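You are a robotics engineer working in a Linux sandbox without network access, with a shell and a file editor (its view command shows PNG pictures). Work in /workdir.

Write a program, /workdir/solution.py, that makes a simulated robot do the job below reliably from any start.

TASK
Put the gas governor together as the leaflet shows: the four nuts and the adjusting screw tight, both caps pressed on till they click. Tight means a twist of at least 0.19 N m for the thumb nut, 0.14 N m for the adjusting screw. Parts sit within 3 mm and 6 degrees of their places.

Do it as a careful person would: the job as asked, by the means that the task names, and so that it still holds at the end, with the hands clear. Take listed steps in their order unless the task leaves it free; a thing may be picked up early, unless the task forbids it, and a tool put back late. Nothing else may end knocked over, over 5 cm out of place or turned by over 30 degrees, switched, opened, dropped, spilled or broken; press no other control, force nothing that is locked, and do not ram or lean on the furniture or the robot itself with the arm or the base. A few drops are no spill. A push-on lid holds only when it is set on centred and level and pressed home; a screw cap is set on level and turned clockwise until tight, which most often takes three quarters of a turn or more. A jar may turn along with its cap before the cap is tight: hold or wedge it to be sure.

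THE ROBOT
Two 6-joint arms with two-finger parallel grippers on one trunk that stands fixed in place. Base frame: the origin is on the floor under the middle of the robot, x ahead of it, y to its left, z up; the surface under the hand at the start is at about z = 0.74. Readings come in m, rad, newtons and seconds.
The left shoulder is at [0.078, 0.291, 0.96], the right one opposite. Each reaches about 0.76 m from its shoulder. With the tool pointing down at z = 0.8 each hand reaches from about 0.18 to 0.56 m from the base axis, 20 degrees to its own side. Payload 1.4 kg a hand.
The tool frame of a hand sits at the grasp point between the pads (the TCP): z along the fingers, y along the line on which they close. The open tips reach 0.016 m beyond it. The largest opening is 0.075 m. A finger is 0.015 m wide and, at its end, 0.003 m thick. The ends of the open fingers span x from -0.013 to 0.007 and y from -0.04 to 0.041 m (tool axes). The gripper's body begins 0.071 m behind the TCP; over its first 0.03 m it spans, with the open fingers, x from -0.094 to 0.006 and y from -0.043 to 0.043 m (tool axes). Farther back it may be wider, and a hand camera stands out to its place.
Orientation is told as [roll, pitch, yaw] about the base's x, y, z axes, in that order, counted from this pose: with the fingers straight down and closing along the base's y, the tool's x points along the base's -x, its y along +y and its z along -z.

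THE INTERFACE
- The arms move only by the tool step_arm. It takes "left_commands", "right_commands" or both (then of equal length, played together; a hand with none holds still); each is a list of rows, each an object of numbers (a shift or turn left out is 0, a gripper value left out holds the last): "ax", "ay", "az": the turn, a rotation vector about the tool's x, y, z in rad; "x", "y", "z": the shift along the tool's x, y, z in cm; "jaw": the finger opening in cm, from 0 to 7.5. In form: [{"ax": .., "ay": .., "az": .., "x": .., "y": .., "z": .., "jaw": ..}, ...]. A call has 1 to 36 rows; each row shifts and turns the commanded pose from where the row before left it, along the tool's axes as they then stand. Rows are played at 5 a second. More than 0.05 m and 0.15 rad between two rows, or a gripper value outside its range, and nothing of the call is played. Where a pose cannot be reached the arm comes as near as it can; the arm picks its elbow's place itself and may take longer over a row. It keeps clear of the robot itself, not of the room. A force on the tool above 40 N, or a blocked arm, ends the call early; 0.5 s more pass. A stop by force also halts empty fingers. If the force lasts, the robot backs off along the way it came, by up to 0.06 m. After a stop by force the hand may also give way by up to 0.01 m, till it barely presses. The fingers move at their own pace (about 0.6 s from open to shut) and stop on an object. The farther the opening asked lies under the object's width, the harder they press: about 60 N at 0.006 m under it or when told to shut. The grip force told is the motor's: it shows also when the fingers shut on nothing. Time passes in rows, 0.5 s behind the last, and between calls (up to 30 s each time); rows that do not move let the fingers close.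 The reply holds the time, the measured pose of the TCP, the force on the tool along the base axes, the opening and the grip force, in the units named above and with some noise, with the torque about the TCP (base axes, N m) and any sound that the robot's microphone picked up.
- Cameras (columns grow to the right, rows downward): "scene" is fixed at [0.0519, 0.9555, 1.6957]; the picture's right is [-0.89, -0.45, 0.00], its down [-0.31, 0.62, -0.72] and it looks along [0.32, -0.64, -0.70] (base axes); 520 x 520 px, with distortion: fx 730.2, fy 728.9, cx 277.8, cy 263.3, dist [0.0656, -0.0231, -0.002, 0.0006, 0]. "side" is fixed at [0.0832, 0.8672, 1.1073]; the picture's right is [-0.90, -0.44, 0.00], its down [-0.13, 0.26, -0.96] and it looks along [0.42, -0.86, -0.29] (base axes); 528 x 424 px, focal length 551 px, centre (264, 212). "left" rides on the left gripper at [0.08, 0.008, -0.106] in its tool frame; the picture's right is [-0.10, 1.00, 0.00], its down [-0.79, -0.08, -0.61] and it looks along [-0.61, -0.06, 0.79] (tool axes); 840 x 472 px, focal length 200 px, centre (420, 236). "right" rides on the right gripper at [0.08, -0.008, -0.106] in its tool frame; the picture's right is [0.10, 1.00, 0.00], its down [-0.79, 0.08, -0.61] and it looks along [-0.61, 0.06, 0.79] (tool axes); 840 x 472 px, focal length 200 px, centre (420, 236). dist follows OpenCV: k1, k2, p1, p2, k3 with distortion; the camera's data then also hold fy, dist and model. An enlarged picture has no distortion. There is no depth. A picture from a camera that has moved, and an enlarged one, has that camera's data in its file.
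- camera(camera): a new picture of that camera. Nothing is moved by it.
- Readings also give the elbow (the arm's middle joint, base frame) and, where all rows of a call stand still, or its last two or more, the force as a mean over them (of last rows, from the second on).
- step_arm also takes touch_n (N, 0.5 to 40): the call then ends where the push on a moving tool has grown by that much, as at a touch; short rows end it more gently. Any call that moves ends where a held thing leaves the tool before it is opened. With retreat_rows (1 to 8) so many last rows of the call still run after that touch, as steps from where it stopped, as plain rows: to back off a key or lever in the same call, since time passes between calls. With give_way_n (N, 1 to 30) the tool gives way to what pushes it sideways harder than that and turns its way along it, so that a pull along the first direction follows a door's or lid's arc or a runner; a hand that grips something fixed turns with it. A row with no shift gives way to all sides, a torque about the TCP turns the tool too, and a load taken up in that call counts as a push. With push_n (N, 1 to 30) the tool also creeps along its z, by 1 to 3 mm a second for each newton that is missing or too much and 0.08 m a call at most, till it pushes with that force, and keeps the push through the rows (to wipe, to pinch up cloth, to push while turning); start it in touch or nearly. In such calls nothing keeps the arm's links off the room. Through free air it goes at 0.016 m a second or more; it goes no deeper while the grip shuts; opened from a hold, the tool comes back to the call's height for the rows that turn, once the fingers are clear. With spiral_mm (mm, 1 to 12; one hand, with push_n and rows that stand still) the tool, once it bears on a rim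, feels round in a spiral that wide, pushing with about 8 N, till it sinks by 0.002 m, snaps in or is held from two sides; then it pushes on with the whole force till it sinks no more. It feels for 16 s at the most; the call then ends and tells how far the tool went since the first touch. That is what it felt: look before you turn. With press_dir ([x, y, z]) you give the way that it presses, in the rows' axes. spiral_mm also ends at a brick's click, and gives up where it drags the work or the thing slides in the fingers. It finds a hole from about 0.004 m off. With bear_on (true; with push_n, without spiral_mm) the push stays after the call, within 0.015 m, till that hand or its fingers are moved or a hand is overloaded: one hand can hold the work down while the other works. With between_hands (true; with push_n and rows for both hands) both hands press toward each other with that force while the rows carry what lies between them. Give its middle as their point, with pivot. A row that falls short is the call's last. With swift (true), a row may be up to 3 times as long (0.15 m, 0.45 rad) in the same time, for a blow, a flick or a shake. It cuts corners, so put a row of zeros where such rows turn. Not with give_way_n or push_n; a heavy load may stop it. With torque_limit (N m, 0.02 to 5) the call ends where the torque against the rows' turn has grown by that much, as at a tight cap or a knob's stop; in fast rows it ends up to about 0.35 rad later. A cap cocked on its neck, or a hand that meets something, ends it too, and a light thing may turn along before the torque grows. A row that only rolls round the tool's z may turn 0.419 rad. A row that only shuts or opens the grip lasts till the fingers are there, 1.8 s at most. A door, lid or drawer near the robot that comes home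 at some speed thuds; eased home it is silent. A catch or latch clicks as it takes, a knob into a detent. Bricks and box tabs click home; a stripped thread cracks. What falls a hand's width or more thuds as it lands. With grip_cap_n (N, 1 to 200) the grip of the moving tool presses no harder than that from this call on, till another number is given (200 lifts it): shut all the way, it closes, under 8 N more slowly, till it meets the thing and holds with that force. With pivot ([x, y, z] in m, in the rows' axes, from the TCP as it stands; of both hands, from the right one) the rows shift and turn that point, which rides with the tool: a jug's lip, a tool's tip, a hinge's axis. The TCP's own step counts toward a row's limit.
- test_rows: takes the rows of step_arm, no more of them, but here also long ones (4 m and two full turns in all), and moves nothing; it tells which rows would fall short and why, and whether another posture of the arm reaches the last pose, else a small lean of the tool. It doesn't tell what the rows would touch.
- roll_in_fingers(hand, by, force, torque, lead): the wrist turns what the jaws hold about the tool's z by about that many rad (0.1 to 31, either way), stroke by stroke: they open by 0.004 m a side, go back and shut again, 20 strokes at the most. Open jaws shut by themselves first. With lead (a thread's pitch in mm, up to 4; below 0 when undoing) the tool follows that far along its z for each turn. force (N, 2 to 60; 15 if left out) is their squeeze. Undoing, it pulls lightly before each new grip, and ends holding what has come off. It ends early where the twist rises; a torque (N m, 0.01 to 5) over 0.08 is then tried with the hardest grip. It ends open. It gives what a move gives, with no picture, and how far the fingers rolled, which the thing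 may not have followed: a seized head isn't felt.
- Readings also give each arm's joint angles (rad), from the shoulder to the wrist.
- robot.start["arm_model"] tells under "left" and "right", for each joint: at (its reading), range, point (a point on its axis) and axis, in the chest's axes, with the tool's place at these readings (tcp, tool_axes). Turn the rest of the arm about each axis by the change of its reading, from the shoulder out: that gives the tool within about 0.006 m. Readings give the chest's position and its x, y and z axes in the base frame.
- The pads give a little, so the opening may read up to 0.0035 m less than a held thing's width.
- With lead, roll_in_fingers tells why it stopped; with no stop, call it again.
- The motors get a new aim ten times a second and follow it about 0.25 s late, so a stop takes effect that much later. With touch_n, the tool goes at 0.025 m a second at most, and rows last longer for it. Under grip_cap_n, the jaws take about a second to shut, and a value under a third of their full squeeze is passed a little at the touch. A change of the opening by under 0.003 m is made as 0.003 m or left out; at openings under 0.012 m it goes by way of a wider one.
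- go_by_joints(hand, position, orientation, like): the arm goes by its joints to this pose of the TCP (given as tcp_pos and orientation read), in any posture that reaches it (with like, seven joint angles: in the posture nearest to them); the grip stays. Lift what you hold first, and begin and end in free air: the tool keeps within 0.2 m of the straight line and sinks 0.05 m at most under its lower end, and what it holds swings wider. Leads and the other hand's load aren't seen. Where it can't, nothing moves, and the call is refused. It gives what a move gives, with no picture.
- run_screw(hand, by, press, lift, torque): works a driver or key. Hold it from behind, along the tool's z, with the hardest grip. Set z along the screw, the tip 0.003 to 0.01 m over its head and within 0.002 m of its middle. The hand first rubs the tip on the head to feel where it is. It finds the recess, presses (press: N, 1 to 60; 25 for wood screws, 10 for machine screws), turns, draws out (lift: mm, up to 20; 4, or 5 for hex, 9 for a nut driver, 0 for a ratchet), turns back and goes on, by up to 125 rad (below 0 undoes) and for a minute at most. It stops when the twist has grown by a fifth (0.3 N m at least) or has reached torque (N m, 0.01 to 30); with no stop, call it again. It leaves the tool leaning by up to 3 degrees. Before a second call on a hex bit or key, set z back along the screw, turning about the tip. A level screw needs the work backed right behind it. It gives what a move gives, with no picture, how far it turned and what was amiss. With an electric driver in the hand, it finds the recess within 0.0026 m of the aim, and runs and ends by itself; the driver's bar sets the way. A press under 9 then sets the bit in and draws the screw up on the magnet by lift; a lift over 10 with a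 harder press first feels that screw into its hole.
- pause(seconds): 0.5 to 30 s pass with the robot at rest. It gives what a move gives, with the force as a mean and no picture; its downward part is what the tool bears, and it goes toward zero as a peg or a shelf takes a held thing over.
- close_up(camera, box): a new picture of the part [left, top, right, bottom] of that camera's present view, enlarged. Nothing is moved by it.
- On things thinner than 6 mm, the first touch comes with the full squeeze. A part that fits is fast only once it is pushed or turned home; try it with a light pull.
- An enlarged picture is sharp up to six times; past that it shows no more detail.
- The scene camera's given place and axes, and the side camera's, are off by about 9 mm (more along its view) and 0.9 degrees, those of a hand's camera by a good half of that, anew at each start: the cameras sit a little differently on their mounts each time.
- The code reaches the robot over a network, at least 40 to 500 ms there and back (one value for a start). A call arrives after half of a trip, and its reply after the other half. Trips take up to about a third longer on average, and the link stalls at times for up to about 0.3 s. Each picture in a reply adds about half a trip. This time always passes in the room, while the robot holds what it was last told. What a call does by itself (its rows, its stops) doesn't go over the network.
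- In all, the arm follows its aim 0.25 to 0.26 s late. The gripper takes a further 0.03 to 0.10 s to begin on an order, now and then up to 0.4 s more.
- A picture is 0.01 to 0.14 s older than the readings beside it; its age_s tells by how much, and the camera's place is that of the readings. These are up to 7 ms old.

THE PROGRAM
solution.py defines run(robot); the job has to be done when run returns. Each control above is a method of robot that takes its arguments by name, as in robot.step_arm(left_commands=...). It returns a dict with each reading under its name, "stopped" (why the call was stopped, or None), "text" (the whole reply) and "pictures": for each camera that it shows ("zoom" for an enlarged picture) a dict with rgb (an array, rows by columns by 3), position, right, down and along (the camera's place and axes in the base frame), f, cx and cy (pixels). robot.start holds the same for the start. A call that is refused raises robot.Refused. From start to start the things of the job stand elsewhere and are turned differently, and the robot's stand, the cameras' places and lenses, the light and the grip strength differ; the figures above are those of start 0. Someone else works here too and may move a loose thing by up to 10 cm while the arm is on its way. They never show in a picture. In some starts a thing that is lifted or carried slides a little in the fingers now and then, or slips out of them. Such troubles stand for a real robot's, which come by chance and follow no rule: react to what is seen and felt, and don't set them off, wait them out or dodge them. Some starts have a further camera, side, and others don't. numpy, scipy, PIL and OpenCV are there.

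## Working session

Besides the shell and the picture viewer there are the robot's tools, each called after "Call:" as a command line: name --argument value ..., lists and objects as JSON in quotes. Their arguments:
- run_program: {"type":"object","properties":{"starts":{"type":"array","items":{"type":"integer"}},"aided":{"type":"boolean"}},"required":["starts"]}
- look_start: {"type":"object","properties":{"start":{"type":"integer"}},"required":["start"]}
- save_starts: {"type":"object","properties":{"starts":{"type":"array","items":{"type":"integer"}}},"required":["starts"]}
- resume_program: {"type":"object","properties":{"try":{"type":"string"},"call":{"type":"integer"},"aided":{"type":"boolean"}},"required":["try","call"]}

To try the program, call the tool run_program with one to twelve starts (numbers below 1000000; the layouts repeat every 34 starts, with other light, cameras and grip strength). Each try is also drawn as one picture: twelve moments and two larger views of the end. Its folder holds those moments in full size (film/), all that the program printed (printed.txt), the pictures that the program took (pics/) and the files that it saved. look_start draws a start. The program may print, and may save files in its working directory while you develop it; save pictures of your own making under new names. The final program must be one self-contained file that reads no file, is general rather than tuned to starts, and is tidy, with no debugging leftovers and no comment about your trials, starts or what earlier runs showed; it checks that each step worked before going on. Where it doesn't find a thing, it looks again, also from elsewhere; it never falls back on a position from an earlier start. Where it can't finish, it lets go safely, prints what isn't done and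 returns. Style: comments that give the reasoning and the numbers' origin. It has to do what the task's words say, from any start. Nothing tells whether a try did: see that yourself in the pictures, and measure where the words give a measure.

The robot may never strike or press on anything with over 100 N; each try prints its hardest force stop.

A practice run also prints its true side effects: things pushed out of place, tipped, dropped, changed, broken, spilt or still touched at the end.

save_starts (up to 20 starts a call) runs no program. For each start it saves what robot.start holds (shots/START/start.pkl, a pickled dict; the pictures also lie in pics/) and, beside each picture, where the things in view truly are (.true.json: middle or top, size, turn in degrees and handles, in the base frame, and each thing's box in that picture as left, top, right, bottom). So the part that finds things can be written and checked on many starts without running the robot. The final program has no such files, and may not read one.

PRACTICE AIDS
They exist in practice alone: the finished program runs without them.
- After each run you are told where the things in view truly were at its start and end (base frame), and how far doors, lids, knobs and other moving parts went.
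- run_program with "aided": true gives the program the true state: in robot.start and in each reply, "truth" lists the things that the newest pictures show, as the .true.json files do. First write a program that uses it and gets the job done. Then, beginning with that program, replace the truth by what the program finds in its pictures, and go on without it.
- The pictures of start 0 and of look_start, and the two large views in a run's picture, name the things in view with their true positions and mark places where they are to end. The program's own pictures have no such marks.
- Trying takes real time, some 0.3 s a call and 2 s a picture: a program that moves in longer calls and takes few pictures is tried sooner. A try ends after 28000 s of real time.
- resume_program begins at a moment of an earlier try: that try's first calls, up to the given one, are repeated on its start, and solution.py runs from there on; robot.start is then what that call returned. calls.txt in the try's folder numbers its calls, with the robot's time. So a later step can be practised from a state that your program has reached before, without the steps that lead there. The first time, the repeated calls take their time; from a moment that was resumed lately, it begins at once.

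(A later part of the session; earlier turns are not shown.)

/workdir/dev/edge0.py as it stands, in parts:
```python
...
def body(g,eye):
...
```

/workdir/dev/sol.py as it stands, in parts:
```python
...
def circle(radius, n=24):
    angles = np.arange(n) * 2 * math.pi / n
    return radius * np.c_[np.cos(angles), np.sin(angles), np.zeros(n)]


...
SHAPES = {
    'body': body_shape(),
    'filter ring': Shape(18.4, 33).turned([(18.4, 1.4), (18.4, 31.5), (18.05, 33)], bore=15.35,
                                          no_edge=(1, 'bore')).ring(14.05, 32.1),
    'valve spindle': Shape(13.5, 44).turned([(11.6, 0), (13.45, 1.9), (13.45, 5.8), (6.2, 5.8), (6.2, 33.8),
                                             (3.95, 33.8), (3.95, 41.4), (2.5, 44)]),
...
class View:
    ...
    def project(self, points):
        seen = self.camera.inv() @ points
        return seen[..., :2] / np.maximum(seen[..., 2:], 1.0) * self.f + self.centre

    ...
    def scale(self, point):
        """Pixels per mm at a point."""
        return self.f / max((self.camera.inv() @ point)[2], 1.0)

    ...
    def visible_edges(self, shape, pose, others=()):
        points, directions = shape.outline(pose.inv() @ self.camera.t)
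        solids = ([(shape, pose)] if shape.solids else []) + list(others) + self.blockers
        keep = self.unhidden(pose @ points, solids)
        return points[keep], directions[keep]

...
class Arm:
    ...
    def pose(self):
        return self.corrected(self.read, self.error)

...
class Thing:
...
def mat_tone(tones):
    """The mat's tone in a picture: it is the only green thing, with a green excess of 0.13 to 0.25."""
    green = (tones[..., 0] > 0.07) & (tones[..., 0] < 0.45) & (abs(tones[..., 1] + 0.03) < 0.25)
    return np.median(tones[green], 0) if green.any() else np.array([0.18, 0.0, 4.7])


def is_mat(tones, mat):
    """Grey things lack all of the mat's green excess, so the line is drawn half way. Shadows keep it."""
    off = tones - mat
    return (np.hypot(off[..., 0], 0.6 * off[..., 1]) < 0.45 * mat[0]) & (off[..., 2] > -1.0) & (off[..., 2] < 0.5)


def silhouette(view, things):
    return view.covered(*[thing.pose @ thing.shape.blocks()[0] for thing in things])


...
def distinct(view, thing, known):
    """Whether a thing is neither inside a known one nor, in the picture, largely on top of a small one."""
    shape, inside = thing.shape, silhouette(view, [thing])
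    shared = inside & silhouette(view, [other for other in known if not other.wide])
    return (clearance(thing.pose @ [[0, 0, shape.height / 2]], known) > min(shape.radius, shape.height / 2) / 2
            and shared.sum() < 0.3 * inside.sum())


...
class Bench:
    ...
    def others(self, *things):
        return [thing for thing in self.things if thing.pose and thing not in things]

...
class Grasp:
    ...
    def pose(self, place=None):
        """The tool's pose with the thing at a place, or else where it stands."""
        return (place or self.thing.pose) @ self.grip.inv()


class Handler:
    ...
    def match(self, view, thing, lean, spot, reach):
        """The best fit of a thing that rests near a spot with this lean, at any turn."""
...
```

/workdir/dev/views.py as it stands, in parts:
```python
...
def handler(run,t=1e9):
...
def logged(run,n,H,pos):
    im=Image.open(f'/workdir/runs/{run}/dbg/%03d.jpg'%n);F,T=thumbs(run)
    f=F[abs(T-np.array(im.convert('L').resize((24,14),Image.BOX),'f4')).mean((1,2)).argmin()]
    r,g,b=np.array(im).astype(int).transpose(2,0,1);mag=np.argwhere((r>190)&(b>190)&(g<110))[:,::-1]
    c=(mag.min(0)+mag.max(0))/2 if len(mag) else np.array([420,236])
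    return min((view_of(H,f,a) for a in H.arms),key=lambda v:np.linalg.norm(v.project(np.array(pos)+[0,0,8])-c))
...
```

View /tmp/v.png

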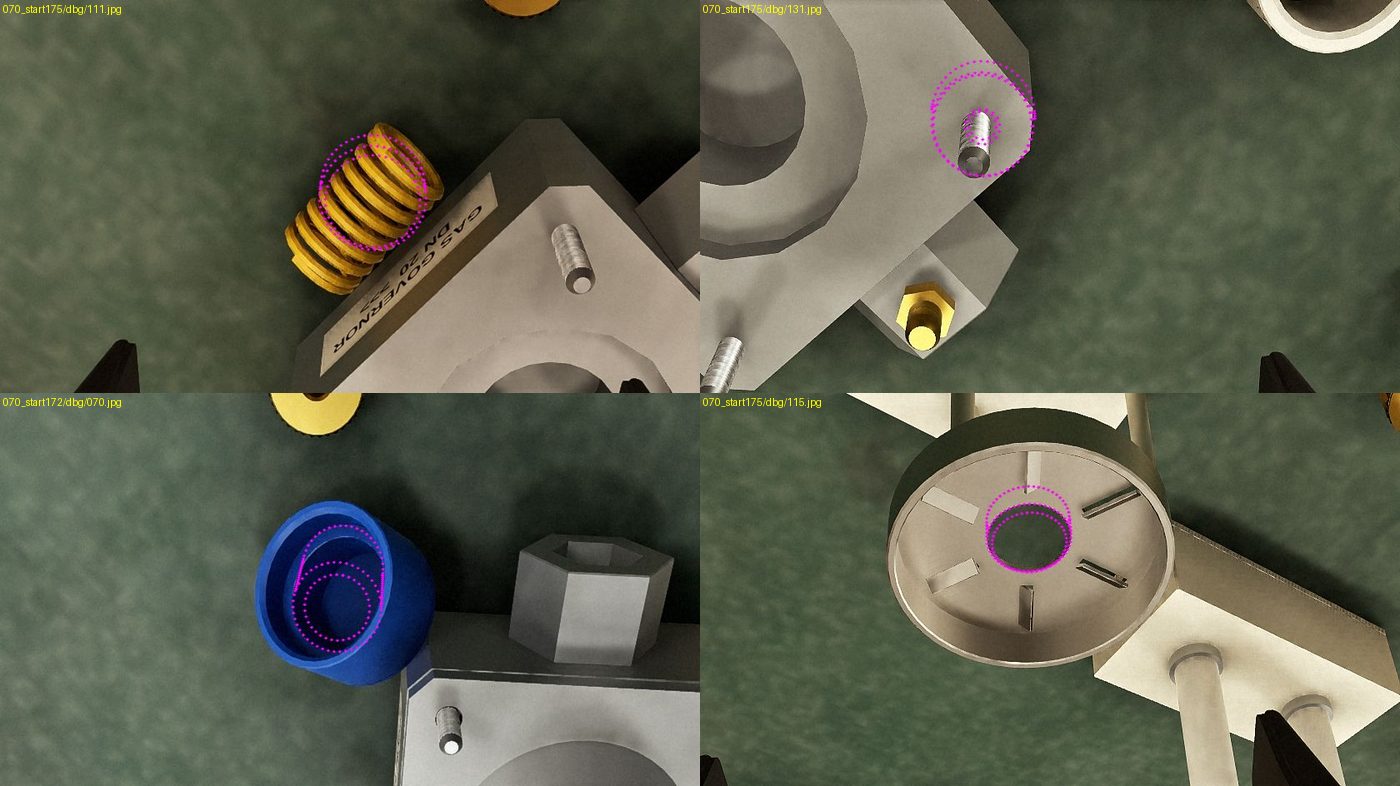

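```bash
cd /workdir; cat > dev/q21.py <<'EOF'
from views import *
import sol
np.set_printoptions(precision=2)
def spy(view,thing,known):
    inside,tones=silhouette(view,[thing]),view.tones
    distance=cv2.distanceTransform((~inside).astype(np.uint8),cv2.DIST_L2,3)/view.scale(thing.pose.t)
    band,mat=(abs(distance-7)<2)&~silhouette(view,known),is_mat(tones,mat_tone(tones))
    print('  inside %.2f band %.2f'%(mat[inside].mean(),mat[band].mean()),mat_tone(tones));return 1
sol.stands_out=spy;ims=[]
for run,n,t,spot,nm in (('070_start175',111,886,(357,-64),'spring'),('070_start175',130,1200,(357,-64),'spring'),('070_start175',131,1200,(434,35),'spring'),('070_start175',58,406,(296,65),'spring')):
    H=handler(run,t);H.bench.things=[H.bench.body];H.bench.body.shape=SHAPES['body'];spot=np.r_[spot,740.]
    view=logged(run,n,H,spot);th=Thing(nm);f=H.match(view,th,th.leans[1],spot,20);print(n,f.support,f.shown,f.pose.t,H.bench.body.pose.t,distinct(view,Thing(nm,f.pose),H.bench.others()))
    im=view.rgb.copy()
    for sh,p,o in ((th.shape,f.pose,[(H.bench.body.shape,H.bench.body.pose)]),(H.bench.body.shape,H.bench.body.pose,[])):
        for u,w in view.project(p@view.visible_edges(sh,p,o)[0]): cv2.circle(im,(int(u),int(w)),1,(255,0,255),-1)
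    ims.append(im)
Image.fromarray(np.vstack([np.hstack(ims[:2]),np.hstack(ims[2:])])).resize((1400,786)).save('/tmp/v.png')
EOF
cd dev; python3 q21.py
```

```text
  inside 0.01 band 0.82 [0.18 0.11 4.32]
111 0.6296657406224135 84 [342.86 -59.32 745.28] [359.30   5.45 742.17] True
  inside 0.01 band 0.81 [0.18 0.11 4.37]
130 0.6321638425333298 84 [343.43 -59.20 744.80] [359.30   5.45 742.17] True
  inside 0.00 band 0.66 [0.18 0.08 4.37]
131 0.6558211623165916 26 [436.45  29.60 751.56] [359.30   5.45 742.17] False
  inside 0.02 band 0.94 [0.20 0.07 4.33]
58 0.5371024748540468 82 [280.17  55.48 748.32] [359.30   5.45 742.17] True
```

View /tmp/v.png

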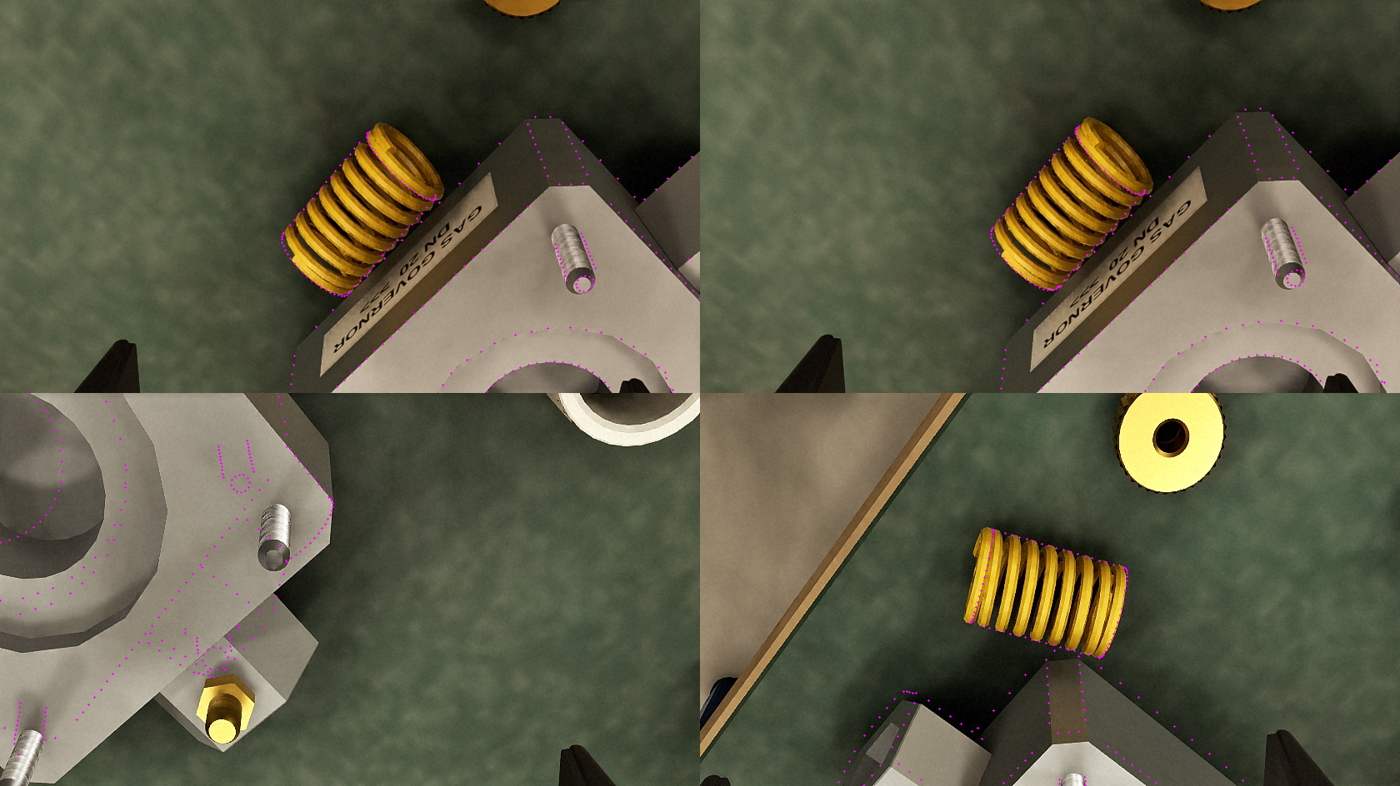

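```bash
cd /workdir && wc -l src/* && cat src/70_survey*
```

```text
   117 src/10_geometry.py
   269 src/20_shapes.py
   200 src/30_fitting.py
   250 src/40_arm.py
   223 src/50_bench.py
   471 src/60_handling.py
   189 src/70_survey.py
   517 src/80_assembly.py
  2236 total


# ---------------------------------------------------------------- finding the things

# Survey poses: the TCP's distance from the arm's base, its height, the tool's tilt, and bearings
# (outward is positive). The near ring sees the bench's front edge, the far one stays above the leaflet.
SCAN = [(280, 965, 0.0, (1.0, 0.45, -0.15, -0.8)), (445, 1030, 0.35, (-0.75, -0.2, 0.35))]
# Calibration views of the body: the camera's distance from the arm's base, bearing, height and twist.
# They differ in every joint, so that the joints' errors can be told apart.
SIGHTS = [(210, 0, 1040, 0), (290, 0.35, 1000, 0.8), (290, -0.3, 990, -0.8), (230, -0.7, 1000, 0.8),
          (300, -0.7, 1010, -0.8), (280, -0.4, 980, 0), (330, 0.1, 1020, 0.3)]
FREE = [40, 40, 40, 0.1, 0.1, 0.1]  # sigmas of a fit that leaves the whole pose open
QUARTERS = [Pose(R=about_z(k * math.pi / 2)) for k in range(4)]


def quarter_scores(view, shape, pose):
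    """The body's block looks alike after each quarter turn. The ports' edges tell two of the four
    from the others, and the colour of the brass nipple (or its red cap) tells those two apart."""
    nipple = [[NIPPLE[0] + 2 * math.cos(a), 2 * math.sin(a), z] for a in range(6) for z in (47, 50, 53)]
    tones = view.tones
    warmth = tones[..., 1] - mat_tone(tones)[1]
    scores = []
    for turned in (pose @ quarter for quarter in QUARTERS):
        pixels = view.project(turned @ nipple)
        u, v = pixels[view.within(pixels)].astype(int).T
        shown = len(u) and view.unhidden(turned @ [[*NIPPLE, NIPPLE_TOP + 8]], [(shape, turned)] + view.blockers)[0]
        scores.append(refine(view, shape, turned, FREE).support + 0.2 * (warmth[v, u].mean() if shown else 0.1))
    return np.array(scores)


class Surveyor(Handler):
    def scan(self, swerve=0.0):
        """Takes each arm through the survey poses, and yields its views."""
        for arm in sorted(self.arms, key=lambda arm: arm is not self.active):
            for distance, height, tilt, bearings in SCAN:
                for bearing in arm.side * (np.array(bearings) + swerve):
                    place = arm.base + distance * np.array([math.cos(bearing), math.sin(bearing)])
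                    self.travel(arm, Pose([*place, height], pointing_down(bearing, tilt)), 75)
                    yield arm.look()

    def overviews(self):
        """The fixed camera sees the whole bench unless an arm is in its way; then the hands look round."""
        for swerve in (0, 0.25):
            for arm in self.arms:
                self.park(arm)
            picture = self.link.robot.camera(camera='scene')['pictures']['scene']
            yield View(picture, camera_of(picture))
            yield from self.scan(swerve)

    def spot_body(self, view):
        """Tries the body's outline all over the bench, in tiles small enough to keep its perspective."""
        half = 0.1 * (view.camera.t[2] - TABLE) + 15
        spots = np.mgrid[190 + half:740:2 * half, half - 600:600:2 * half].reshape(2, -1).T
        fits = [locate(view, self.bench.body.shape, standing(spot), half + 5, [30, 30, 5, 0.01, 0.01, 0.1],
                       yaws=np.radians(np.arange(0, 180, 7.5)), keep=1, level=True)
                for spot in spots if view.within(view.project(standing(spot).t), -30)
                and np.linalg.norm(spot - view.camera.t[:2]) < 1.8 * (view.camera.t[2] - TABLE)]
        return max([fit for fit in fits if fit.shown > 200], key=lambda fit: fit.support, default=Fit(None, 0, 0))

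    def calibrate_arm(self, arm, fixed):
        """Looks at the body from all round, and fits the arm's error to that. The first arm also settles
        where the body stands; for the second one that is `fixed`. Returns scores for its quarter turns."""
        body, sightings, scores = self.bench.body, {}, np.zeros(4)
        arm.error = 0 * arm.error
        for sight in SIGHTS * 2:  # one that fails is tried again when the others have narrowed the search
            distance, bearing, height, twist = sight
            place = arm.base + distance * np.array([math.cos(bearing), arm.side * math.sin(bearing)])
            middle = body.pose @ [0, 0, 30]
            pose = arm.drawn_in(arm.aimed(np.array([*place, height]), middle, twist))
            if sight in sightings or arm.margin(pose) < 0:
                continue
            self.travel(arm, pose, 75)
            doubt = (1.2, 0.8, 0.4)[min(len(sightings), 2)]
            view = arm.look(middle, 75 + 55 * doubt)
            fit = Fit(None, 0.0, 0)
            for roll in (0, 0.07, -0.07):  # the picture may also be turned about the line of sight
                start = Pose(middle, rotation(roll * unit(middle - view.camera.t))) @ body.pose.moved(-middle)
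                near = locate(view, body.shape, start, 70 * doubt, FREE, yaws=body.shape.yaws(0.2 * doubt),
                              ranges=1 + np.arange(-5, 6) * 0.03 * doubt, keep=3)
                fit = max(fit, refine(view, body.shape, near.pose, FREE, reach=3), key=lambda fit: fit.support)
                if fit.support > 0.62:
                    break
            log('calibrate', arm.name, fit, fit.pose.t - body.pose.t)  #DBG
            if fit.support > 0.5:
                before = arm.error
                sighting = arm.read, view.camera.inv() @ fit.pose
                pose, misfit = arm.calibrate([*sightings.values(), sighting], body.pose, fixed)
                if misfit.max() > 6:  # in units of the joints' play
                    arm.error = before
                    say('misfit', misfit)  #DBG
                    continue
                body.pose, sightings[sight] = pose, sighting
                scores += quarter_scores(view, body.shape, fit.pose)
        if len(sightings) < 5:
            raise Lost(body)
        return scores

    def calibrate(self):
        """The readings are some degrees off; the body, being large and angular, shows by how much."""
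        body = self.bench.body
        for arm in self.arms:
            self.park(arm)
            arm.calibrate_mount()
        for view in self.overviews():
            fit = self.spot_body(view)
            log('spot', 'body', fit, fit.pose and fit.pose.t)  #DBG
            # Other things on the bench match up to a third of the body's outline.
            for _ in range(2 if fit.support > 0.38 else 0):
                body.pose = standing(fit.pose.t, fit.pose.yaw)
                near, far = sorted(self.arms, key=lambda arm: arm.distance(body.pose.t))
                try:
                    scores = self.calibrate_arm(near, False) + self.calibrate_arm(far, True)
                except Lost:
                    picture = self.link.robot.camera(camera='scene')['pictures']['scene']
                    fit = self.spot_body(View(picture, camera_of(picture)))
                    continue
                say('quarters', scores)  #DBG
                body.pose = body.pose @ QUARTERS[scores.argmax()]
                return
        raise Trouble('the body was not found')

    def face(self, spot, radius):
        """An arm whose camera has a near, steep and free view of a spot, if there is room for that."""
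        arm, rim = self.active, spot + circle(0.6 * radius)
        beside = [thing for thing in self.bench.others() if clearance(spot[None] + 5 * UP, [thing]) > 0]

        def screened(eye):
            return clearance(np.linspace(spot + 5 * UP, eye, 40), beside) < 0
        if arm:
            camera = arm.camera(arm.read, arm.error)
            around = spot + [[x, y, z] for x in (-radius, radius) for y in (-radius, radius) for z in (0, radius)]
            seen = camera.inv() @ around
            # In the picture's upper half, as the fingers fill the lower one.
            shown = np.all(abs(seen[:, :2]) < seen[:, 2:] * [1.3, 1.1]) and np.all(seen[:, 1] < -0.13 * seen[:, 2])
            near = np.linalg.norm(spot[:2] - camera.t[:2]) < 190 and camera.t[2] < TABLE + 280
            if shown and near and not behind_beam(camera.t, rim, 5).any() and not screened(camera.t):
                return arm
        arm, hull = min(self.arms, key=lambda arm: arm.distance(spot)), Gripper(75).hull()
        for fussy, rise, turn, back in itertools.product((True, False), (168, 205, 250, 300),
                                                         (0, 0.8, -0.8, 1.5, -1.5), (95, 30)):
            place = spot + about_z(arm.bearing(spot) + turn) @ [-back, 0, self.bench.ceiling() - TABLE + rise]
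            pose = arm.drawn_in(arm.aimed(place, spot))
            pose = arm.drawn_in(arm.aimed(pose @ arm.mount.t, spot))
            eye = pose @ arm.mount.t
            # The chart rounds off the furniture's corners by 23 mm.
            if (arm.margin(pose) > 0 and self.leeway(arm, pose, hull) > 30
                    and not behind_beam(eye, rim, 5).any() and not (fussy and screened(eye))):
                if rise > 168 or turn or back < 95: say('  face', spot[:2], rise, turn, back)  #DBG
                self.travel(arm, pose, 75)
                return arm
        say('  no view of', spot[:2])  #DBG
        return None

    def examine(self, spot, things, radius):
        """Notes the pose of that one of these missing things, if any, which stands at a spot."""
        arm = self.face(spot, radius)
        if not arm:
            return
        view = arm.look(spot + 0.4 * radius * UP, 1.4 * radius + 15)
        found = [(thing, self.match(view, thing, lean, spot, 0.4 * radius + 10))
                 for thing in {thing.name: thing for thing in things}.values()
                 for lean in ([0.0] if thing.steady else thing.leans)]
        for thing, fit in found:
            fit.support *= thing.wide or distinct(view, Thing(thing.name, fit.pose), self.bench.others())
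        thing, fit = max(found, key=lambda item: item[1].merit)
        log('examine', thing.name, fit, np.r_[fit.pose.t, math.degrees(fit.pose.lean), ([0] + sorted([item[1].support for item in found]))[-2:]], view, [(thing.shape, fit.pose)])  #DBG
        if fit.support > 0.45 and fit.shown > 35:
            turn = quarter_scores(view, thing.shape, fit.pose).argmax() if thing is self.bench.body else 0
            thing.pose = thing.settled(fit.pose) @ QUARTERS[turn]

    def survey(self, swerve=0.0):
        """Maps the bench, forgets things that have left their places, and looks for all that are missing."""
        plan = Plan(list(self.scan(swerve)))
        for thing in self.bench.vacated(plan):
            thing.pose = None
        self.bench.chart(plan, 55)  # for now only what is wider than any part counts as furniture
        for large, disc, least, radius in ((True, 90, 4000, 75), (False, 30, 50, 25)):
            things = [thing for thing in self.bench.things if (thing.shape.radius > 40) == large]
            # Across the bench from the hand that is out. Last come spots that may be bits of other things, or
            # belong to the next workplace, which begins at y = 570. Those by other things wait for a second survey.
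            spots = {(abs(spot[1]) > 570, rim < 0.65, self.bench.room(spot[None]) < 25, -spot[1] * self.active.side): spot
                     for spot, rim in plan.islands(self.bench.others(), disc, least)
                     if rim > (0.4 if swerve else 0.65) and min(arm.distance(spot) for arm in self.arms) < 730}
            for spot in map(spots.get, sorted(spots)):
                if not all(thing.pose for thing in things):
                    self.examine(spot, things, radius)
        for thing in self.bench.missing():
            thing.steady = False
        self.bench.chart(plan, 6)
```

```bash
cd /workdir && cat src/80_assembly*
```

```text
# ---------------------------------------------------------------- putting it together

class Step:
    """A part and its place in the governor. Heights are those of its foot, in the body's frame: `entry`
    where it could first touch, `rest` where it is let go, `seat` where it ends."""

    def __init__(self, name, entry, rest, seat, at=(0, 0), turns=0, tips=None, twist=0.0):
        self.name, self.shape, self.width = name, SHAPES[name], HOLDS[name][0]
        self.entry, self.rest, self.seat, self.at = entry, rest, seat, at
        self.thread, self.twist = 2 * math.pi * turns, twist  # the turn till it seats, and the twist to end with
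        self.tips = tips or rest + HOLDS[name][1]  # how low the fingertips get
        self.headings = 32 if name == RUBBER else 10 if turns else 2  # the hand's choice, 3 degrees apart
        self.placed = self.redone = False
        self.turned = 0.0

    @property
    def height(self):
        """Where the placed part should be by now."""
        return np.interp(self.turned, [0, self.thread], [self.rest, self.seat]) if self.thread else self.seat


def leaflet():
    """The steps in the leaflet's order; the nuts go crosswise, so that the diaphragm is clamped evenly.
    The twists are the task's plus 0.11 N m, twice the friction in the wrist's reading."""
    return [Step('filter ring', 38, 23, 12),  # the fingers do not fit into the bore; it drops the last bit
            Step('valve spindle', 45, 12, 12), Step('diaphragm', 70, 70, 46), Step('spring', 65.5, 60, 60),
            Step('spring button', 98, 93, 93), Step('cover', 108, 48, 48),
            *[Step('thumb nut', 70, 60, 54, STUDS[k], turns=6, tips=59.5, twist=0.30) for k in (0, 2, 1, 3)],
            Step('adjusting screw', 118.5, 113, 108, turns=3, tips=125.5, twist=0.25),
            Step('test point cap', 54, 46, 43, NIPPLE), Step('dust cap', 133, 114, 111)]


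# The tightest fits leave 0.6 mm of play, and the pictures may be off by as much or twice that. These are
# the sideways aims of three rounds, each after a fresh look.
PECKS = [[(0, 0)] + [radius * about_z(start + k * 2 * math.pi / n)[:2, 0] for k in range(n)]
         for radius, start, n in ((0.8, 0, 5), (1.5, 0, 8), (1.1, 0.5, 7))]


def sides(swing):
    """The middle of a run of headings, and one to either side."""
    return [swing[k * len(swing) // 4] for k in (2, 1, 3)]


class Assembler(Surveyor):
    def __init__(self, robot):
        super().__init__(robot)
        self.done, self.steps = [], leaflet()  # those finished, and those still to do

    @property
    def built(self):
        """The governor's shape as the finished steps left it."""
        shape = SHAPES['body']
        for step in self.done:
            shape = shape.plus(step.shape, (*step.at, step.seat))
        return shape

    # where to work

    def hand_at(self, step, heading, tips, site=None):
        return Pose((site or self.bench.body.pose) @ [*step.at, tips + Gripper.TIP], pointing_down(heading))

    def hover(self, arm, step, heading):
        return arm.drawn_in(self.hand_at(step, heading, step.rest + step.shape.height + 14))

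    def swing(self, arm, step, site=None):
        """The longest run of headings, clockwise, at which this hand has room for a step."""
        site = site or self.bench.body.pose
        # Off the middle, the hand's back has to miss the cover's tube.
        things = [Thing('cover', site.raised(48))] if any(step.at) else []
        longest = run = []
        for heading in arm.bearing(site.t) + np.radians(np.arange(126, -127, -3)):
            pose = self.hand_at(step, heading, step.tips, site)
            room = self.room(arm, pose, step.width + 8, step.entry - step.rest + 10, things)
            run = run + [heading] if room > 3.5 else []
            longest = max(longest, run, key=len)
        return longest

    def workers(self, step):
        """The arms that can do a step, each with its swing. A cramped one is left out if the other is not."""
        swings = {arm: self.swing(arm, step) for arm in self.arms}
        most = max(map(len, swings.values()))
        if most <= step.headings / 2:
            raise Trouble(f'no hand has room to fit the {step.name}')
        least = max(min(step.headings, most - 1), 0.4 * most if any(step.at) else 0)
        return {arm: swing for arm, swing in swings.items() if len(swing) > least}

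    def suits(self, site, spare):
        """Whether all steps can be done there, with `spare` more headings than they should have."""
        return all(any(len(self.swing(arm, step, site)) > step.headings + spare for arm in self.arms)
                   for step in reversed(self.steps))

    def sites(self):
        """Likely poses for the governor, each with the things that stand in the way. Those that take
        the fewest things moved or passed from arm to arm come first."""
        body, bench = self.bench.body, self.bench
        parts = bench.others(body)
        places = np.array([part.pose.t[:2] for part in parts]).reshape(-1, 2)
        found = []
        for spot in np.mgrid[300:460:12, -500:501:12].reshape(2, -1).T.astype(float):
            near = [arm for arm in self.arms if arm.distance(spot) < 435]
            if bench.on_mat[Plan.cells(spot)] < 85 or bench.unblocked[Plan.cells(spot)] < 165:
                continue
            far = np.all([np.linalg.norm(places - arm.base, axis=1) > 470 for arm in near], 0)
            # An arm cannot turn a nut that points straight at it. So a side faces the arm that works
            # alone, or the middle between the two; the nipple faces neither.
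            facings = [arm.bearing(spot) for arm in near if 300 < arm.distance(spot) < 395] + [0.0] * (len(near) > 1)
            for yaw in [facing + k * math.pi / 2 for facing in facings for k in (0, 1, -1)]:
                if (standing(spot, yaw) @ np.insert(STUDS, 2, 0, 1))[:, 0].min() < BEAM[1, 0] + 107:
                    continue
                gaps = Thing('body', standing(spot, yaw)).gaps(parts)
                cost = ((far | (gaps < 24)).sum() + np.clip(45 - gaps, 0, 21).sum() / 60
                        + np.linalg.norm(spot - body.pose.t[:2]) / 300)
                found.append((cost, standing(spot, yaw), [part for part, gap in zip(parts, gaps) if gap < 24]))
        return [site[1:] for site in sorted(found, key=lambda site: site[0])]

    def arrange(self):
        """Takes one step toward a better site: moves a part out of its way, or else the body onto it.
        Returns whether there was any such step."""
        body = self.bench.body
        grasps = self.grasps(body, self.arms, TILTS, self.bench.others(body), 0.0)[:40]
        fast = self.bench.pinned()  # and parts for which no other place was found
        for site, in_the_way in self.sites():
            things = self.bench.others(body, *in_the_way)
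            grasp = next((grasp for grasp in grasps if fast.isdisjoint(in_the_way)
                          and self.room(grasp.arm, grasp.pose(site), grasp.width + 8, grasp.rise, things) > 7), None)
            if grasp and self.suits(site, 4):
                say('site', site.t, round(math.degrees(site.yaw)), grasp.arm.name, round(math.degrees(grasp.tilt)), round(grasp.width), [t.name for t in in_the_way])  #DBG
                if not in_the_way:
                    self.pick(grasp)
                    self.set_down(grasp.arm, site)
                    return True
                with self.keeping_free(Thing('body', site)):
                    if self.shift(in_the_way[0], [min(self.arms, key=lambda arm: arm.distance(site.t))], False):
                        return True
                fast.add(in_the_way[0])
        return self.shift(body, self.arms, True) or self.free(body)

    # setting parts in

    def note(self, step, placed):
        step.placed = placed
        self.bench.body.shape = self.built.plus(step.shape, (*step.at, step.height)) if placed else self.built

    def set_in(self, arm, step, heading):
        """Lowers the held part to where it rests in the governor, and lets go."""
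        body, grasp = self.bench.body, arm.grasp

        def tool(height):
            yaw = heading - heading_of(grasp.grip.inv())
            if step.shape.symmetry:
                yaw += wrap(body.pose.yaw - yaw, step.shape.symmetry)
            return grasp.pose(Pose(body.pose @ [*step.at, height], about_z(yaw)))

        # A square part hides most of the governor, which is then first measured from 110 mm to the side.
        aside = np.zeros(3)
        if step.shape.symmetry:
            aside = max((110 * side * tool(0).R[:, 1] for side in (1, -1)),
                        key=lambda shift: min(arm.margin(tool(step.entry + 8).moved(shift)), 0.1) + shift[0] / 5000)
        for misses in PECKS:
            self.travel(arm, self.above(arm, tool(step.entry + 8).moved(aside)))
            self.inspect(arm)
            for _ in range(4):  # each fit is held back a little by the last height
                if self.observe(arm, body) < (1 if step.shape.symmetry else 5):
                    break
            self.review(arm)
            self.travel(arm, tool(step.entry + 10))
            self.inspect(arm)
            for _ in range(3):
                arm.settle(tool(step.entry + 7), 0.7)
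                if (self.glimpse(arm, body) if step.shape.symmetry else self.observe(arm, body, 6)) < 0.7:
                    break
            if step.name == RUBBER:
                return self.lay_on_studs(arm, step, tool(step.rest))
            if self.peck(arm, step, tool(step.rest), misses):
                self.note(step, True)
                return self.release(arm, 3)
            self.move(arm, tool(step.entry + 10), stride=4)
        raise Trouble(f'the {step.name} does not go in')

    def sink(self, arm, pose):
        """Goes straight down toward a pose in calls of 2 mm, each of which makes up for the joints' sideways
        lag so far. Three that get nowhere mean a touch of about 5 N. Returns how high above it the tool ends."""
        heights = [arm.pose.t[2] - pose.t[2]]
        while heights[-1] > 0.7 and (len(heights) < 5 or heights[-4] - heights[-1] > 1.5):
            arm.line(pose.raised(heights[-1] - 2), touch_n=5)
            heights.append(arm.pose.t[2] - pose.t[2])
            say('  sink', arm.pose.t - pose.t, arm.reading('wrist_force'), (arm.link.reply['stopped'] or '')[:0] + '!' * bool(arm.link.reply['stopped']))  #DBG
        return heights[-1]

    def peck(self, arm, step, goal, misses):
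        """Tries to sink the held part to its rest, aiming off by each of `misses` in turn and lifting it
        in between. Heights are known to 3 mm; a part that is caught stays higher by the depth of its fit."""
        for miss in misses:
            aim = goal.moved([*miss, 0])
            arm.settle(aim.raised(arm.pose.t[2] - goal.t[2] + (4 if any(miss) else 0)))
            high = self.sink(arm, aim.raised(-2)) - 2
            say('ends', step.name, arm.pose.t - goal.t, np.array(miss))  #DBG
            self.feel(arm)
            if high < min(0.6 * (step.entry - step.rest), 6):
                return True
        return False

    def lay_on_studs(self, arm, step, pose):
        """Even the lightest grip narrows the diaphragm too much for the studs. So it is laid on their tips,
        4 mm off, and then slid on."""
        heading = heading_of(pose)
        start = pose.moved(4 * about_z(heading)[:, 0])
        arm.settle(start.raised(4))
        self.feel(arm)
        self.sink(arm, start.raised(-1))
        part, arm.grasp = arm.held, None
        part.pose = self.bench.body.pose.raised(STUD_TOP)
        self.bench.things.append(part)
        # Let go all at once, it would still be narrow enough to tip.
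        arm.play([arm.opening + 3.2] + [arm.read] * 4 + [step.width + 12])
        check(self, step)  #DBG
        for _ in range(4):
            self.move(arm, self.hand_at(step, heading_of(arm.pose), step.rest + 30), stride=8)
            arm.settle(self.hover(arm, step, heading), 1.5)
            self.observe(arm, self.bench.body, 6)
            fit = self.sight_square(arm, step, [Pose([0, 0, STUD_TOP])], 0.01)
            if fit.support < 0.45:
                break
            self.slide_on(arm, step, heading, fit.pose.t - self.bench.body.pose.t)
        self.bench.things.remove(part)
        self.note(step, True)

    def slide_on(self, arm, step, heading, offset):
        """The flat pads push the diaphragm's hub only the way they close. They first centre it sideways, and
        after a quarter turn take it past the middle, where its four holes meet the studs together."""
        ahead, left, _ = about_z(heading).T
        along = offset @ ahead
        cage = self.hand_at(step, heading, step.rest + 8)
        # The rubber and the arm give by 1 mm before it slides.
        arm.settle(cage.moved(along * ahead - np.clip(offset @ left / 2, -1, 1) * left), stride=6)
        arm.play([step.width + 0.5, arm.read, step.width + 12], grip_cap_n=10)
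        check(self, step)  #DBG
        cage = self.hand_at(step, heading - math.pi / 2, step.rest + 8)
        arm.settle(cage.moved(along * ahead), 0.8)
        arm.jaws(step.width + 3)
        arm.settle(cage.moved(-math.copysign(6, along) * ahead), 1.2, stride=1.2)
        arm.jaws(step.width + 12)
        check(self, step)  #DBG

    def press(self, arm, step, heading, force):
        """Pushes on the middle of a part's top with the shut fingertips. Returns how high over its seat
        that leaves it. The arm gives by up to 1 mm for each newton, so it is sent that much deeper."""
        top, deeper = step.shape.height, 2 + force
        arm.jaws(0, grip_cap_n=10)
        arm.settle(self.hand_at(step, heading, step.rest + top + 6), 0.7)
        high = self.lower(arm, self.hand_at(step, heading, step.seat + top - deeper), force) - deeper
        say('pressed', step.name, force, round(high, 1))  #DBG
        self.move(arm, self.hover(arm, step, heading), stride=12)
        arm.jaws(step.width + 8)
        return high

    # checking

    def sight(self, arm, step):
        """The best fit of a placed part, at any height from its seat to where it enters."""
        body, shape = self.bench.body, step.shape
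        self.observe(arm, body, 10)
        view = arm.look(body.pose @ [*step.at, step.seat + shape.height / 2], shape.size + 12)
        others = [(self.built, body.pose)]
        fits = [refine(view, shape, body.pose @ Pose([*step.at, height]), [0.8, 0.8, 3, 0.05, 0.05, 0.02], others,
                       reach=1.2) for height in np.arange(step.seat, step.entry + 2, 2.0)]
        fit = max(fits, key=lambda fit: fit.support * (fit.shown > 20))
        log('sight', step.name, fit, np.r_[(body.pose.inv() @ fit.pose).t, step.height, math.degrees(fit.pose.lean)], view, [(shape, fit.pose, others)])  #DBG
        return fit

    def sight_square(self, arm, step, poses, doubt):
        """The best fit of a square part near these poses in the body's frame; it may lean by `doubt` more."""
        body, shape = self.bench.body, step.shape
        view = arm.look(body.pose @ [0, 0, STUD_TOP], shape.size + 15)
        sigmas = [4, 4, 40 * doubt, doubt, doubt, 0.1]
        fit = max((locate(view, shape, body.pose @ pose, 15, sigmas, yaws=shape.yaws(0.15), level=True)
                   for pose in poses), key=lambda fit: fit.support)
        log('caught', step.name, fit, np.r_[(body.pose.inv() @ fit.pose).t, math.degrees(fit.pose.lean)], view, [(shape, fit.pose)])  #DBG
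        return fit

    def seated(self, step, pose):
        pose = self.bench.body.pose.inv() @ pose
        return pose.t[2] < step.height + 3.5 and pose.lean < 0.1

    def search_governor(self, step):
        """Looks from three sides for a missing part that may be caught on the governor, or even in its place."""
        arm, swing = max(((arm, self.swing(arm, step)) for arm in self.arms), key=lambda worker: len(worker[1]))
        if not swing:
            return
        # A square part lies on its seat, on the studs' tips, or on both: 24 mm over 88 mm is 0.27 rad.
        poses = [Pose([0, 0, step.seat]), Pose([0, 0, STUD_TOP])] + [
            Pose([0, 0, (step.seat + STUD_TOP) / 2], rotation(about_z(k * math.pi / 4) @ [0.27, 0, 0]))
            for k in range(8)]
        fits = []
        for heading in sides(swing):
            self.travel(arm, self.above(arm, self.hand_at(step, heading, step.entry + step.shape.height + 14)), 75)
            fits.append(self.sight_square(arm, step, poses, 0.06) if step.shape.symmetry else self.sight(arm, step))
            if fits[-1].support > 0.55:
                break
        fit = max(fits, key=lambda fit: fit.support)
        if fit.support > 0.45:
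            part = next(thing for thing in self.bench.missing() if thing.name == step.name)
            part.pose = fit.pose
            if self.seated(step, fit.pose):
                self.bench.things.remove(part)
                self.note(step, True)

    def misplaced(self, arm, step, swing):
        """Looks at a placed part, from up to three sides. Returns its pose if no picture shows it where
        it should be and one shows it higher; if it shows in none, what the fingers felt stands."""
        check(self, step)  #DBG
        wrong = None
        for heading in [None] + sides(swing)[1:]:
            if heading is not None:
                self.move(arm, self.hover(arm, step, heading))
            fit = self.sight(arm, step)
            if fit.support > 0.35:
                if self.seated(step, fit.pose):
                    return None
                wrong = fit.pose
        return wrong

    def review(self, arm):
        """The spring and its button stand loose, and are easily knocked off. Before the next part hides
        one of them, it has to show; else its step is taken up again, once."""
        for step in self.done[-1:]:
            if step.name.startswith('spring') and not step.redone:
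                fit = self.sight(arm, step)
                if fit.shown > 40 and fit.support < 0.2:
                    step.redone = True
                    self.steps.insert(0, self.done.pop())
                    self.take_back(step, None)

    def take_back(self, step, pose):
        """Makes a badly placed part a loose thing again, so that the step starts over. With no pose, it is
        looked for."""
        self.note(step, False)
        self.bench.things.append(Thing(step.name, pose))
        raise Trouble(f'the {step.name} does not sit right')

    # threads

    def turn(self, arm, rows, **options):
        reply = arm.play(rows, **options)
        if reply['stopped']:
            raise Trouble('the hand was stopped while it turned')
        return reply[f'{arm.name}_moment'][2]

    def reach_for(self, arm, step, heading):
        """Brings the open fingers round a nut or the screw, wherever the turning has left the governor."""
        self.note(step, True)
        self.observe(arm, self.bench.body, 6)
        if arm.settle(self.hand_at(step, heading, step.tips), 0.7, stride=6)['stopped']:
            raise Trouble(f'the fingers were stopped on their way to the {step.name}')

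    def run_down(self, arm, step, swing):
        """Spins a nut or the screw down, as many turns as its thread is long. The grip is so light that
        the pads slip before the governor does."""
        arm.jaws(step.width + 8, grip_cap_n=18)
        while step.turned < step.thread:
            self.reach_for(arm, step, swing[0])
            rows, start, turned = [], step.turned, step.turned
            while turned < min(step.thread, start + 12):
                angle = min(swing[0] - swing[-1], step.thread - turned + 0.1)
                path = [arm.as_read(self.hand_at(step, heading, step.tips))
                        for heading in np.linspace(swing[0], swing[0] - angle, math.ceil(angle / 0.4) + 1)]
                # The arm lags by a row, so each way ends with a row that stands still.
                stroke = [step.width - 2.5, *path[1:], path[-1], step.width + 8, *path[-2::-1], path[0]]
                if len(rows + stroke) > 36:
                    self.turn(arm, rows, swift=True)
                    rows, step.turned = [], turned
                rows += stroke
                turned += angle - 0.035  # less the wrist's play
            self.turn(arm, rows, swift=True)
            step.turned = turned

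    def tighten(self, arm, step, swing):
        """Turns on in steps of 0.1 rad with the hardest grip until the wrist feels the twist, for a turn at
        most. The hand aims 8 mm low, which presses the governor onto the mat so that it does not turn along."""
        headings = np.arange(swing[0], max(swing[-1], swing[0] - 1.6) - 0.01, -0.1)
        for _ in range(math.ceil(7 / (headings[0] - headings[-1]))):
            self.reach_for(arm, step, swing[0])
            arm.jaws(0, grip_cap_n=200)
            if abs(arm.opening - step.width) > 4:
                raise Trouble(f'the {step.name} is not between the fingers')
            path = [arm.as_read(self.hand_at(step, heading, step.tips - 8)) for heading in headings]
            self.turn(arm, [path[0]] * 4)
            twists = [0.0]
            for before, after in zip(path, path[1:]):
                twists.append(self.turn(arm, [after] * 4, origin=before))
                # The reading has 0.05 N m of noise, so the one before has to bear it out, unless it is far over.
                tight = twists[-1] > step.twist + (0 if twists[-2] > step.twist - 0.1 else 0.1)
                if tight:
                    break
            say('twists', np.array(twists))  #DBG
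            arm.play([after.raised(8)] * 3, opening=step.width + 8, origin=after)
            if tight:
                return True
        return False

    def screw_down(self, arm, step, swing):
        self.move(arm, self.hover(arm, step, swing[0]))
        try:
            self.run_down(arm, step, swing)
            check(self, step)  #DBG
            tight = self.tighten(arm, step, swing)
        finally:
            arm.jaws(step.width + 8)
        self.move(arm, self.hover(arm, step, heading_of(arm.pose)), stride=8)
        if not tight:
            step.turned = step.thread / 2
            raise Trouble(f'the {step.name} does not get tight')
        if self.misplaced(arm, step, swing):
            raise Trouble(f'the {step.name} jams before it is down')

    # the job

    def parts_for(self, step):
        return [thing for thing in self.bench.others() if thing.name == step.name]

    def ready(self, step):
        return bool(self.bench.body.pose and (step.placed or self.parts_for(step)))

    def do(self, step):
        swings = self.workers(step)
        if step.placed:
            arm = max(swings, key=lambda arm: len(swings[arm]))
        else:
            part = min(self.parts_for(step), key=lambda part: min(arm.distance(part.pose.t) for arm in swings))
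            arm = self.fetch(part, list(swings))
        swing = swings[arm]
        heading = sides(swing)[0]
        if step.placed:
            self.travel(arm, self.above(arm, self.hover(arm, step, heading)), step.width + 8)
            self.observe(arm, self.bench.body)
            self.move(arm, self.hover(arm, step, heading))
        else:
            self.link.heard = ''
            self.set_in(arm, step, heading + (math.pi / 4 if step.name == RUBBER else 0))
        if step.name == RUBBER:
            # Caught on the studs, its hub stays 11 mm high or more; without it, the spindle is 9.5 mm lower.
            high = self.press(arm, step, heading, 5)
            if not -4.5 < high < 5.5:
                self.take_back(step, None)
        if step.name.endswith('cap'):
            for force in (10, 16, 24):
                self.press(arm, step, heading, force)
                if 'snap' in self.link.heard:
                    break
            else:
                self.take_back(step, self.sight(arm, step).pose)
        wrong = not step.turned and self.misplaced(arm, step, swing)
        if wrong:
            self.take_back(step, wrong)
        if step.thread:
            self.screw_down(arm, step, swing)
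        self.note(step, True)
        self.done.append(self.steps.pop(0))

    def assemble(self):
        """Works through the steps. After trouble it takes stock and tries again, eight times for each step."""
        self.calibrate()
        troubles = 0
        while self.steps:
            step = self.steps[0]
            try:
                for swerve in (0, 0.2, -0.2) if troubles or not self.ready(step) else ():
                    if self.bench.missing():
                        self.survey(swerve)
                        check_survey(self)  #DBG
                    self.empty_hands()
                    lost = any(thing.name == step.name for thing in self.bench.missing())
                    if lost and self.bench.body.pose and not step.placed:
                        self.search_governor(step)
                if not self.ready(step):
                    troubles = math.inf
                    raise Trouble('not found: ' + ', '.join(thing.name for thing in self.bench.missing()))
                dump(self)  #DBG
                # Only the bare body can be lifted.
                for _ in range(10 if self.bench.body.shape is SHAPES['body'] else 0):
                    if self.suits(self.bench.body.pose, 2) and not self.bench.pinned() or not self.arrange():
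                        break
                    dump(self)  #DBG
                say('STEP', step.name, self.link.reply['time_s'])  #DBG
                self.do(step)
                troubles = 0
            except Trouble as trouble:
                say('TROUBLE', trouble, self.link.reply['time_s'])  #DBG
                troubles += 1
                if troubles > 8:
                    raise

    def leave(self):
        """Stands whatever is still in the fingers on the bench, and takes both hands clear."""
        for _ in range(3):
            try:
                self.empty_hands()
                for arm in sorted(self.arms, key=lambda arm: arm is not self.active):
                    self.park(arm)
                return
            except Trouble as trouble:
                print(f'While clearing the hands: {trouble}.')


def run(robot):
    assembler = Assembler(robot)
    try:
        assembler.assemble()
    except Trouble as trouble:
        print(f'Stopped: {trouble}.')
    except Exception as error:  # a picture or reading that makes no sense must not leave a part in the air
        print(f'Stopped by {error!r}.')
    assembler.leave()
    left = ', '.join(step.name for step in assembler.steps)
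    print(f'Not done: {left}.' if left else 'The governor is put together.')
```

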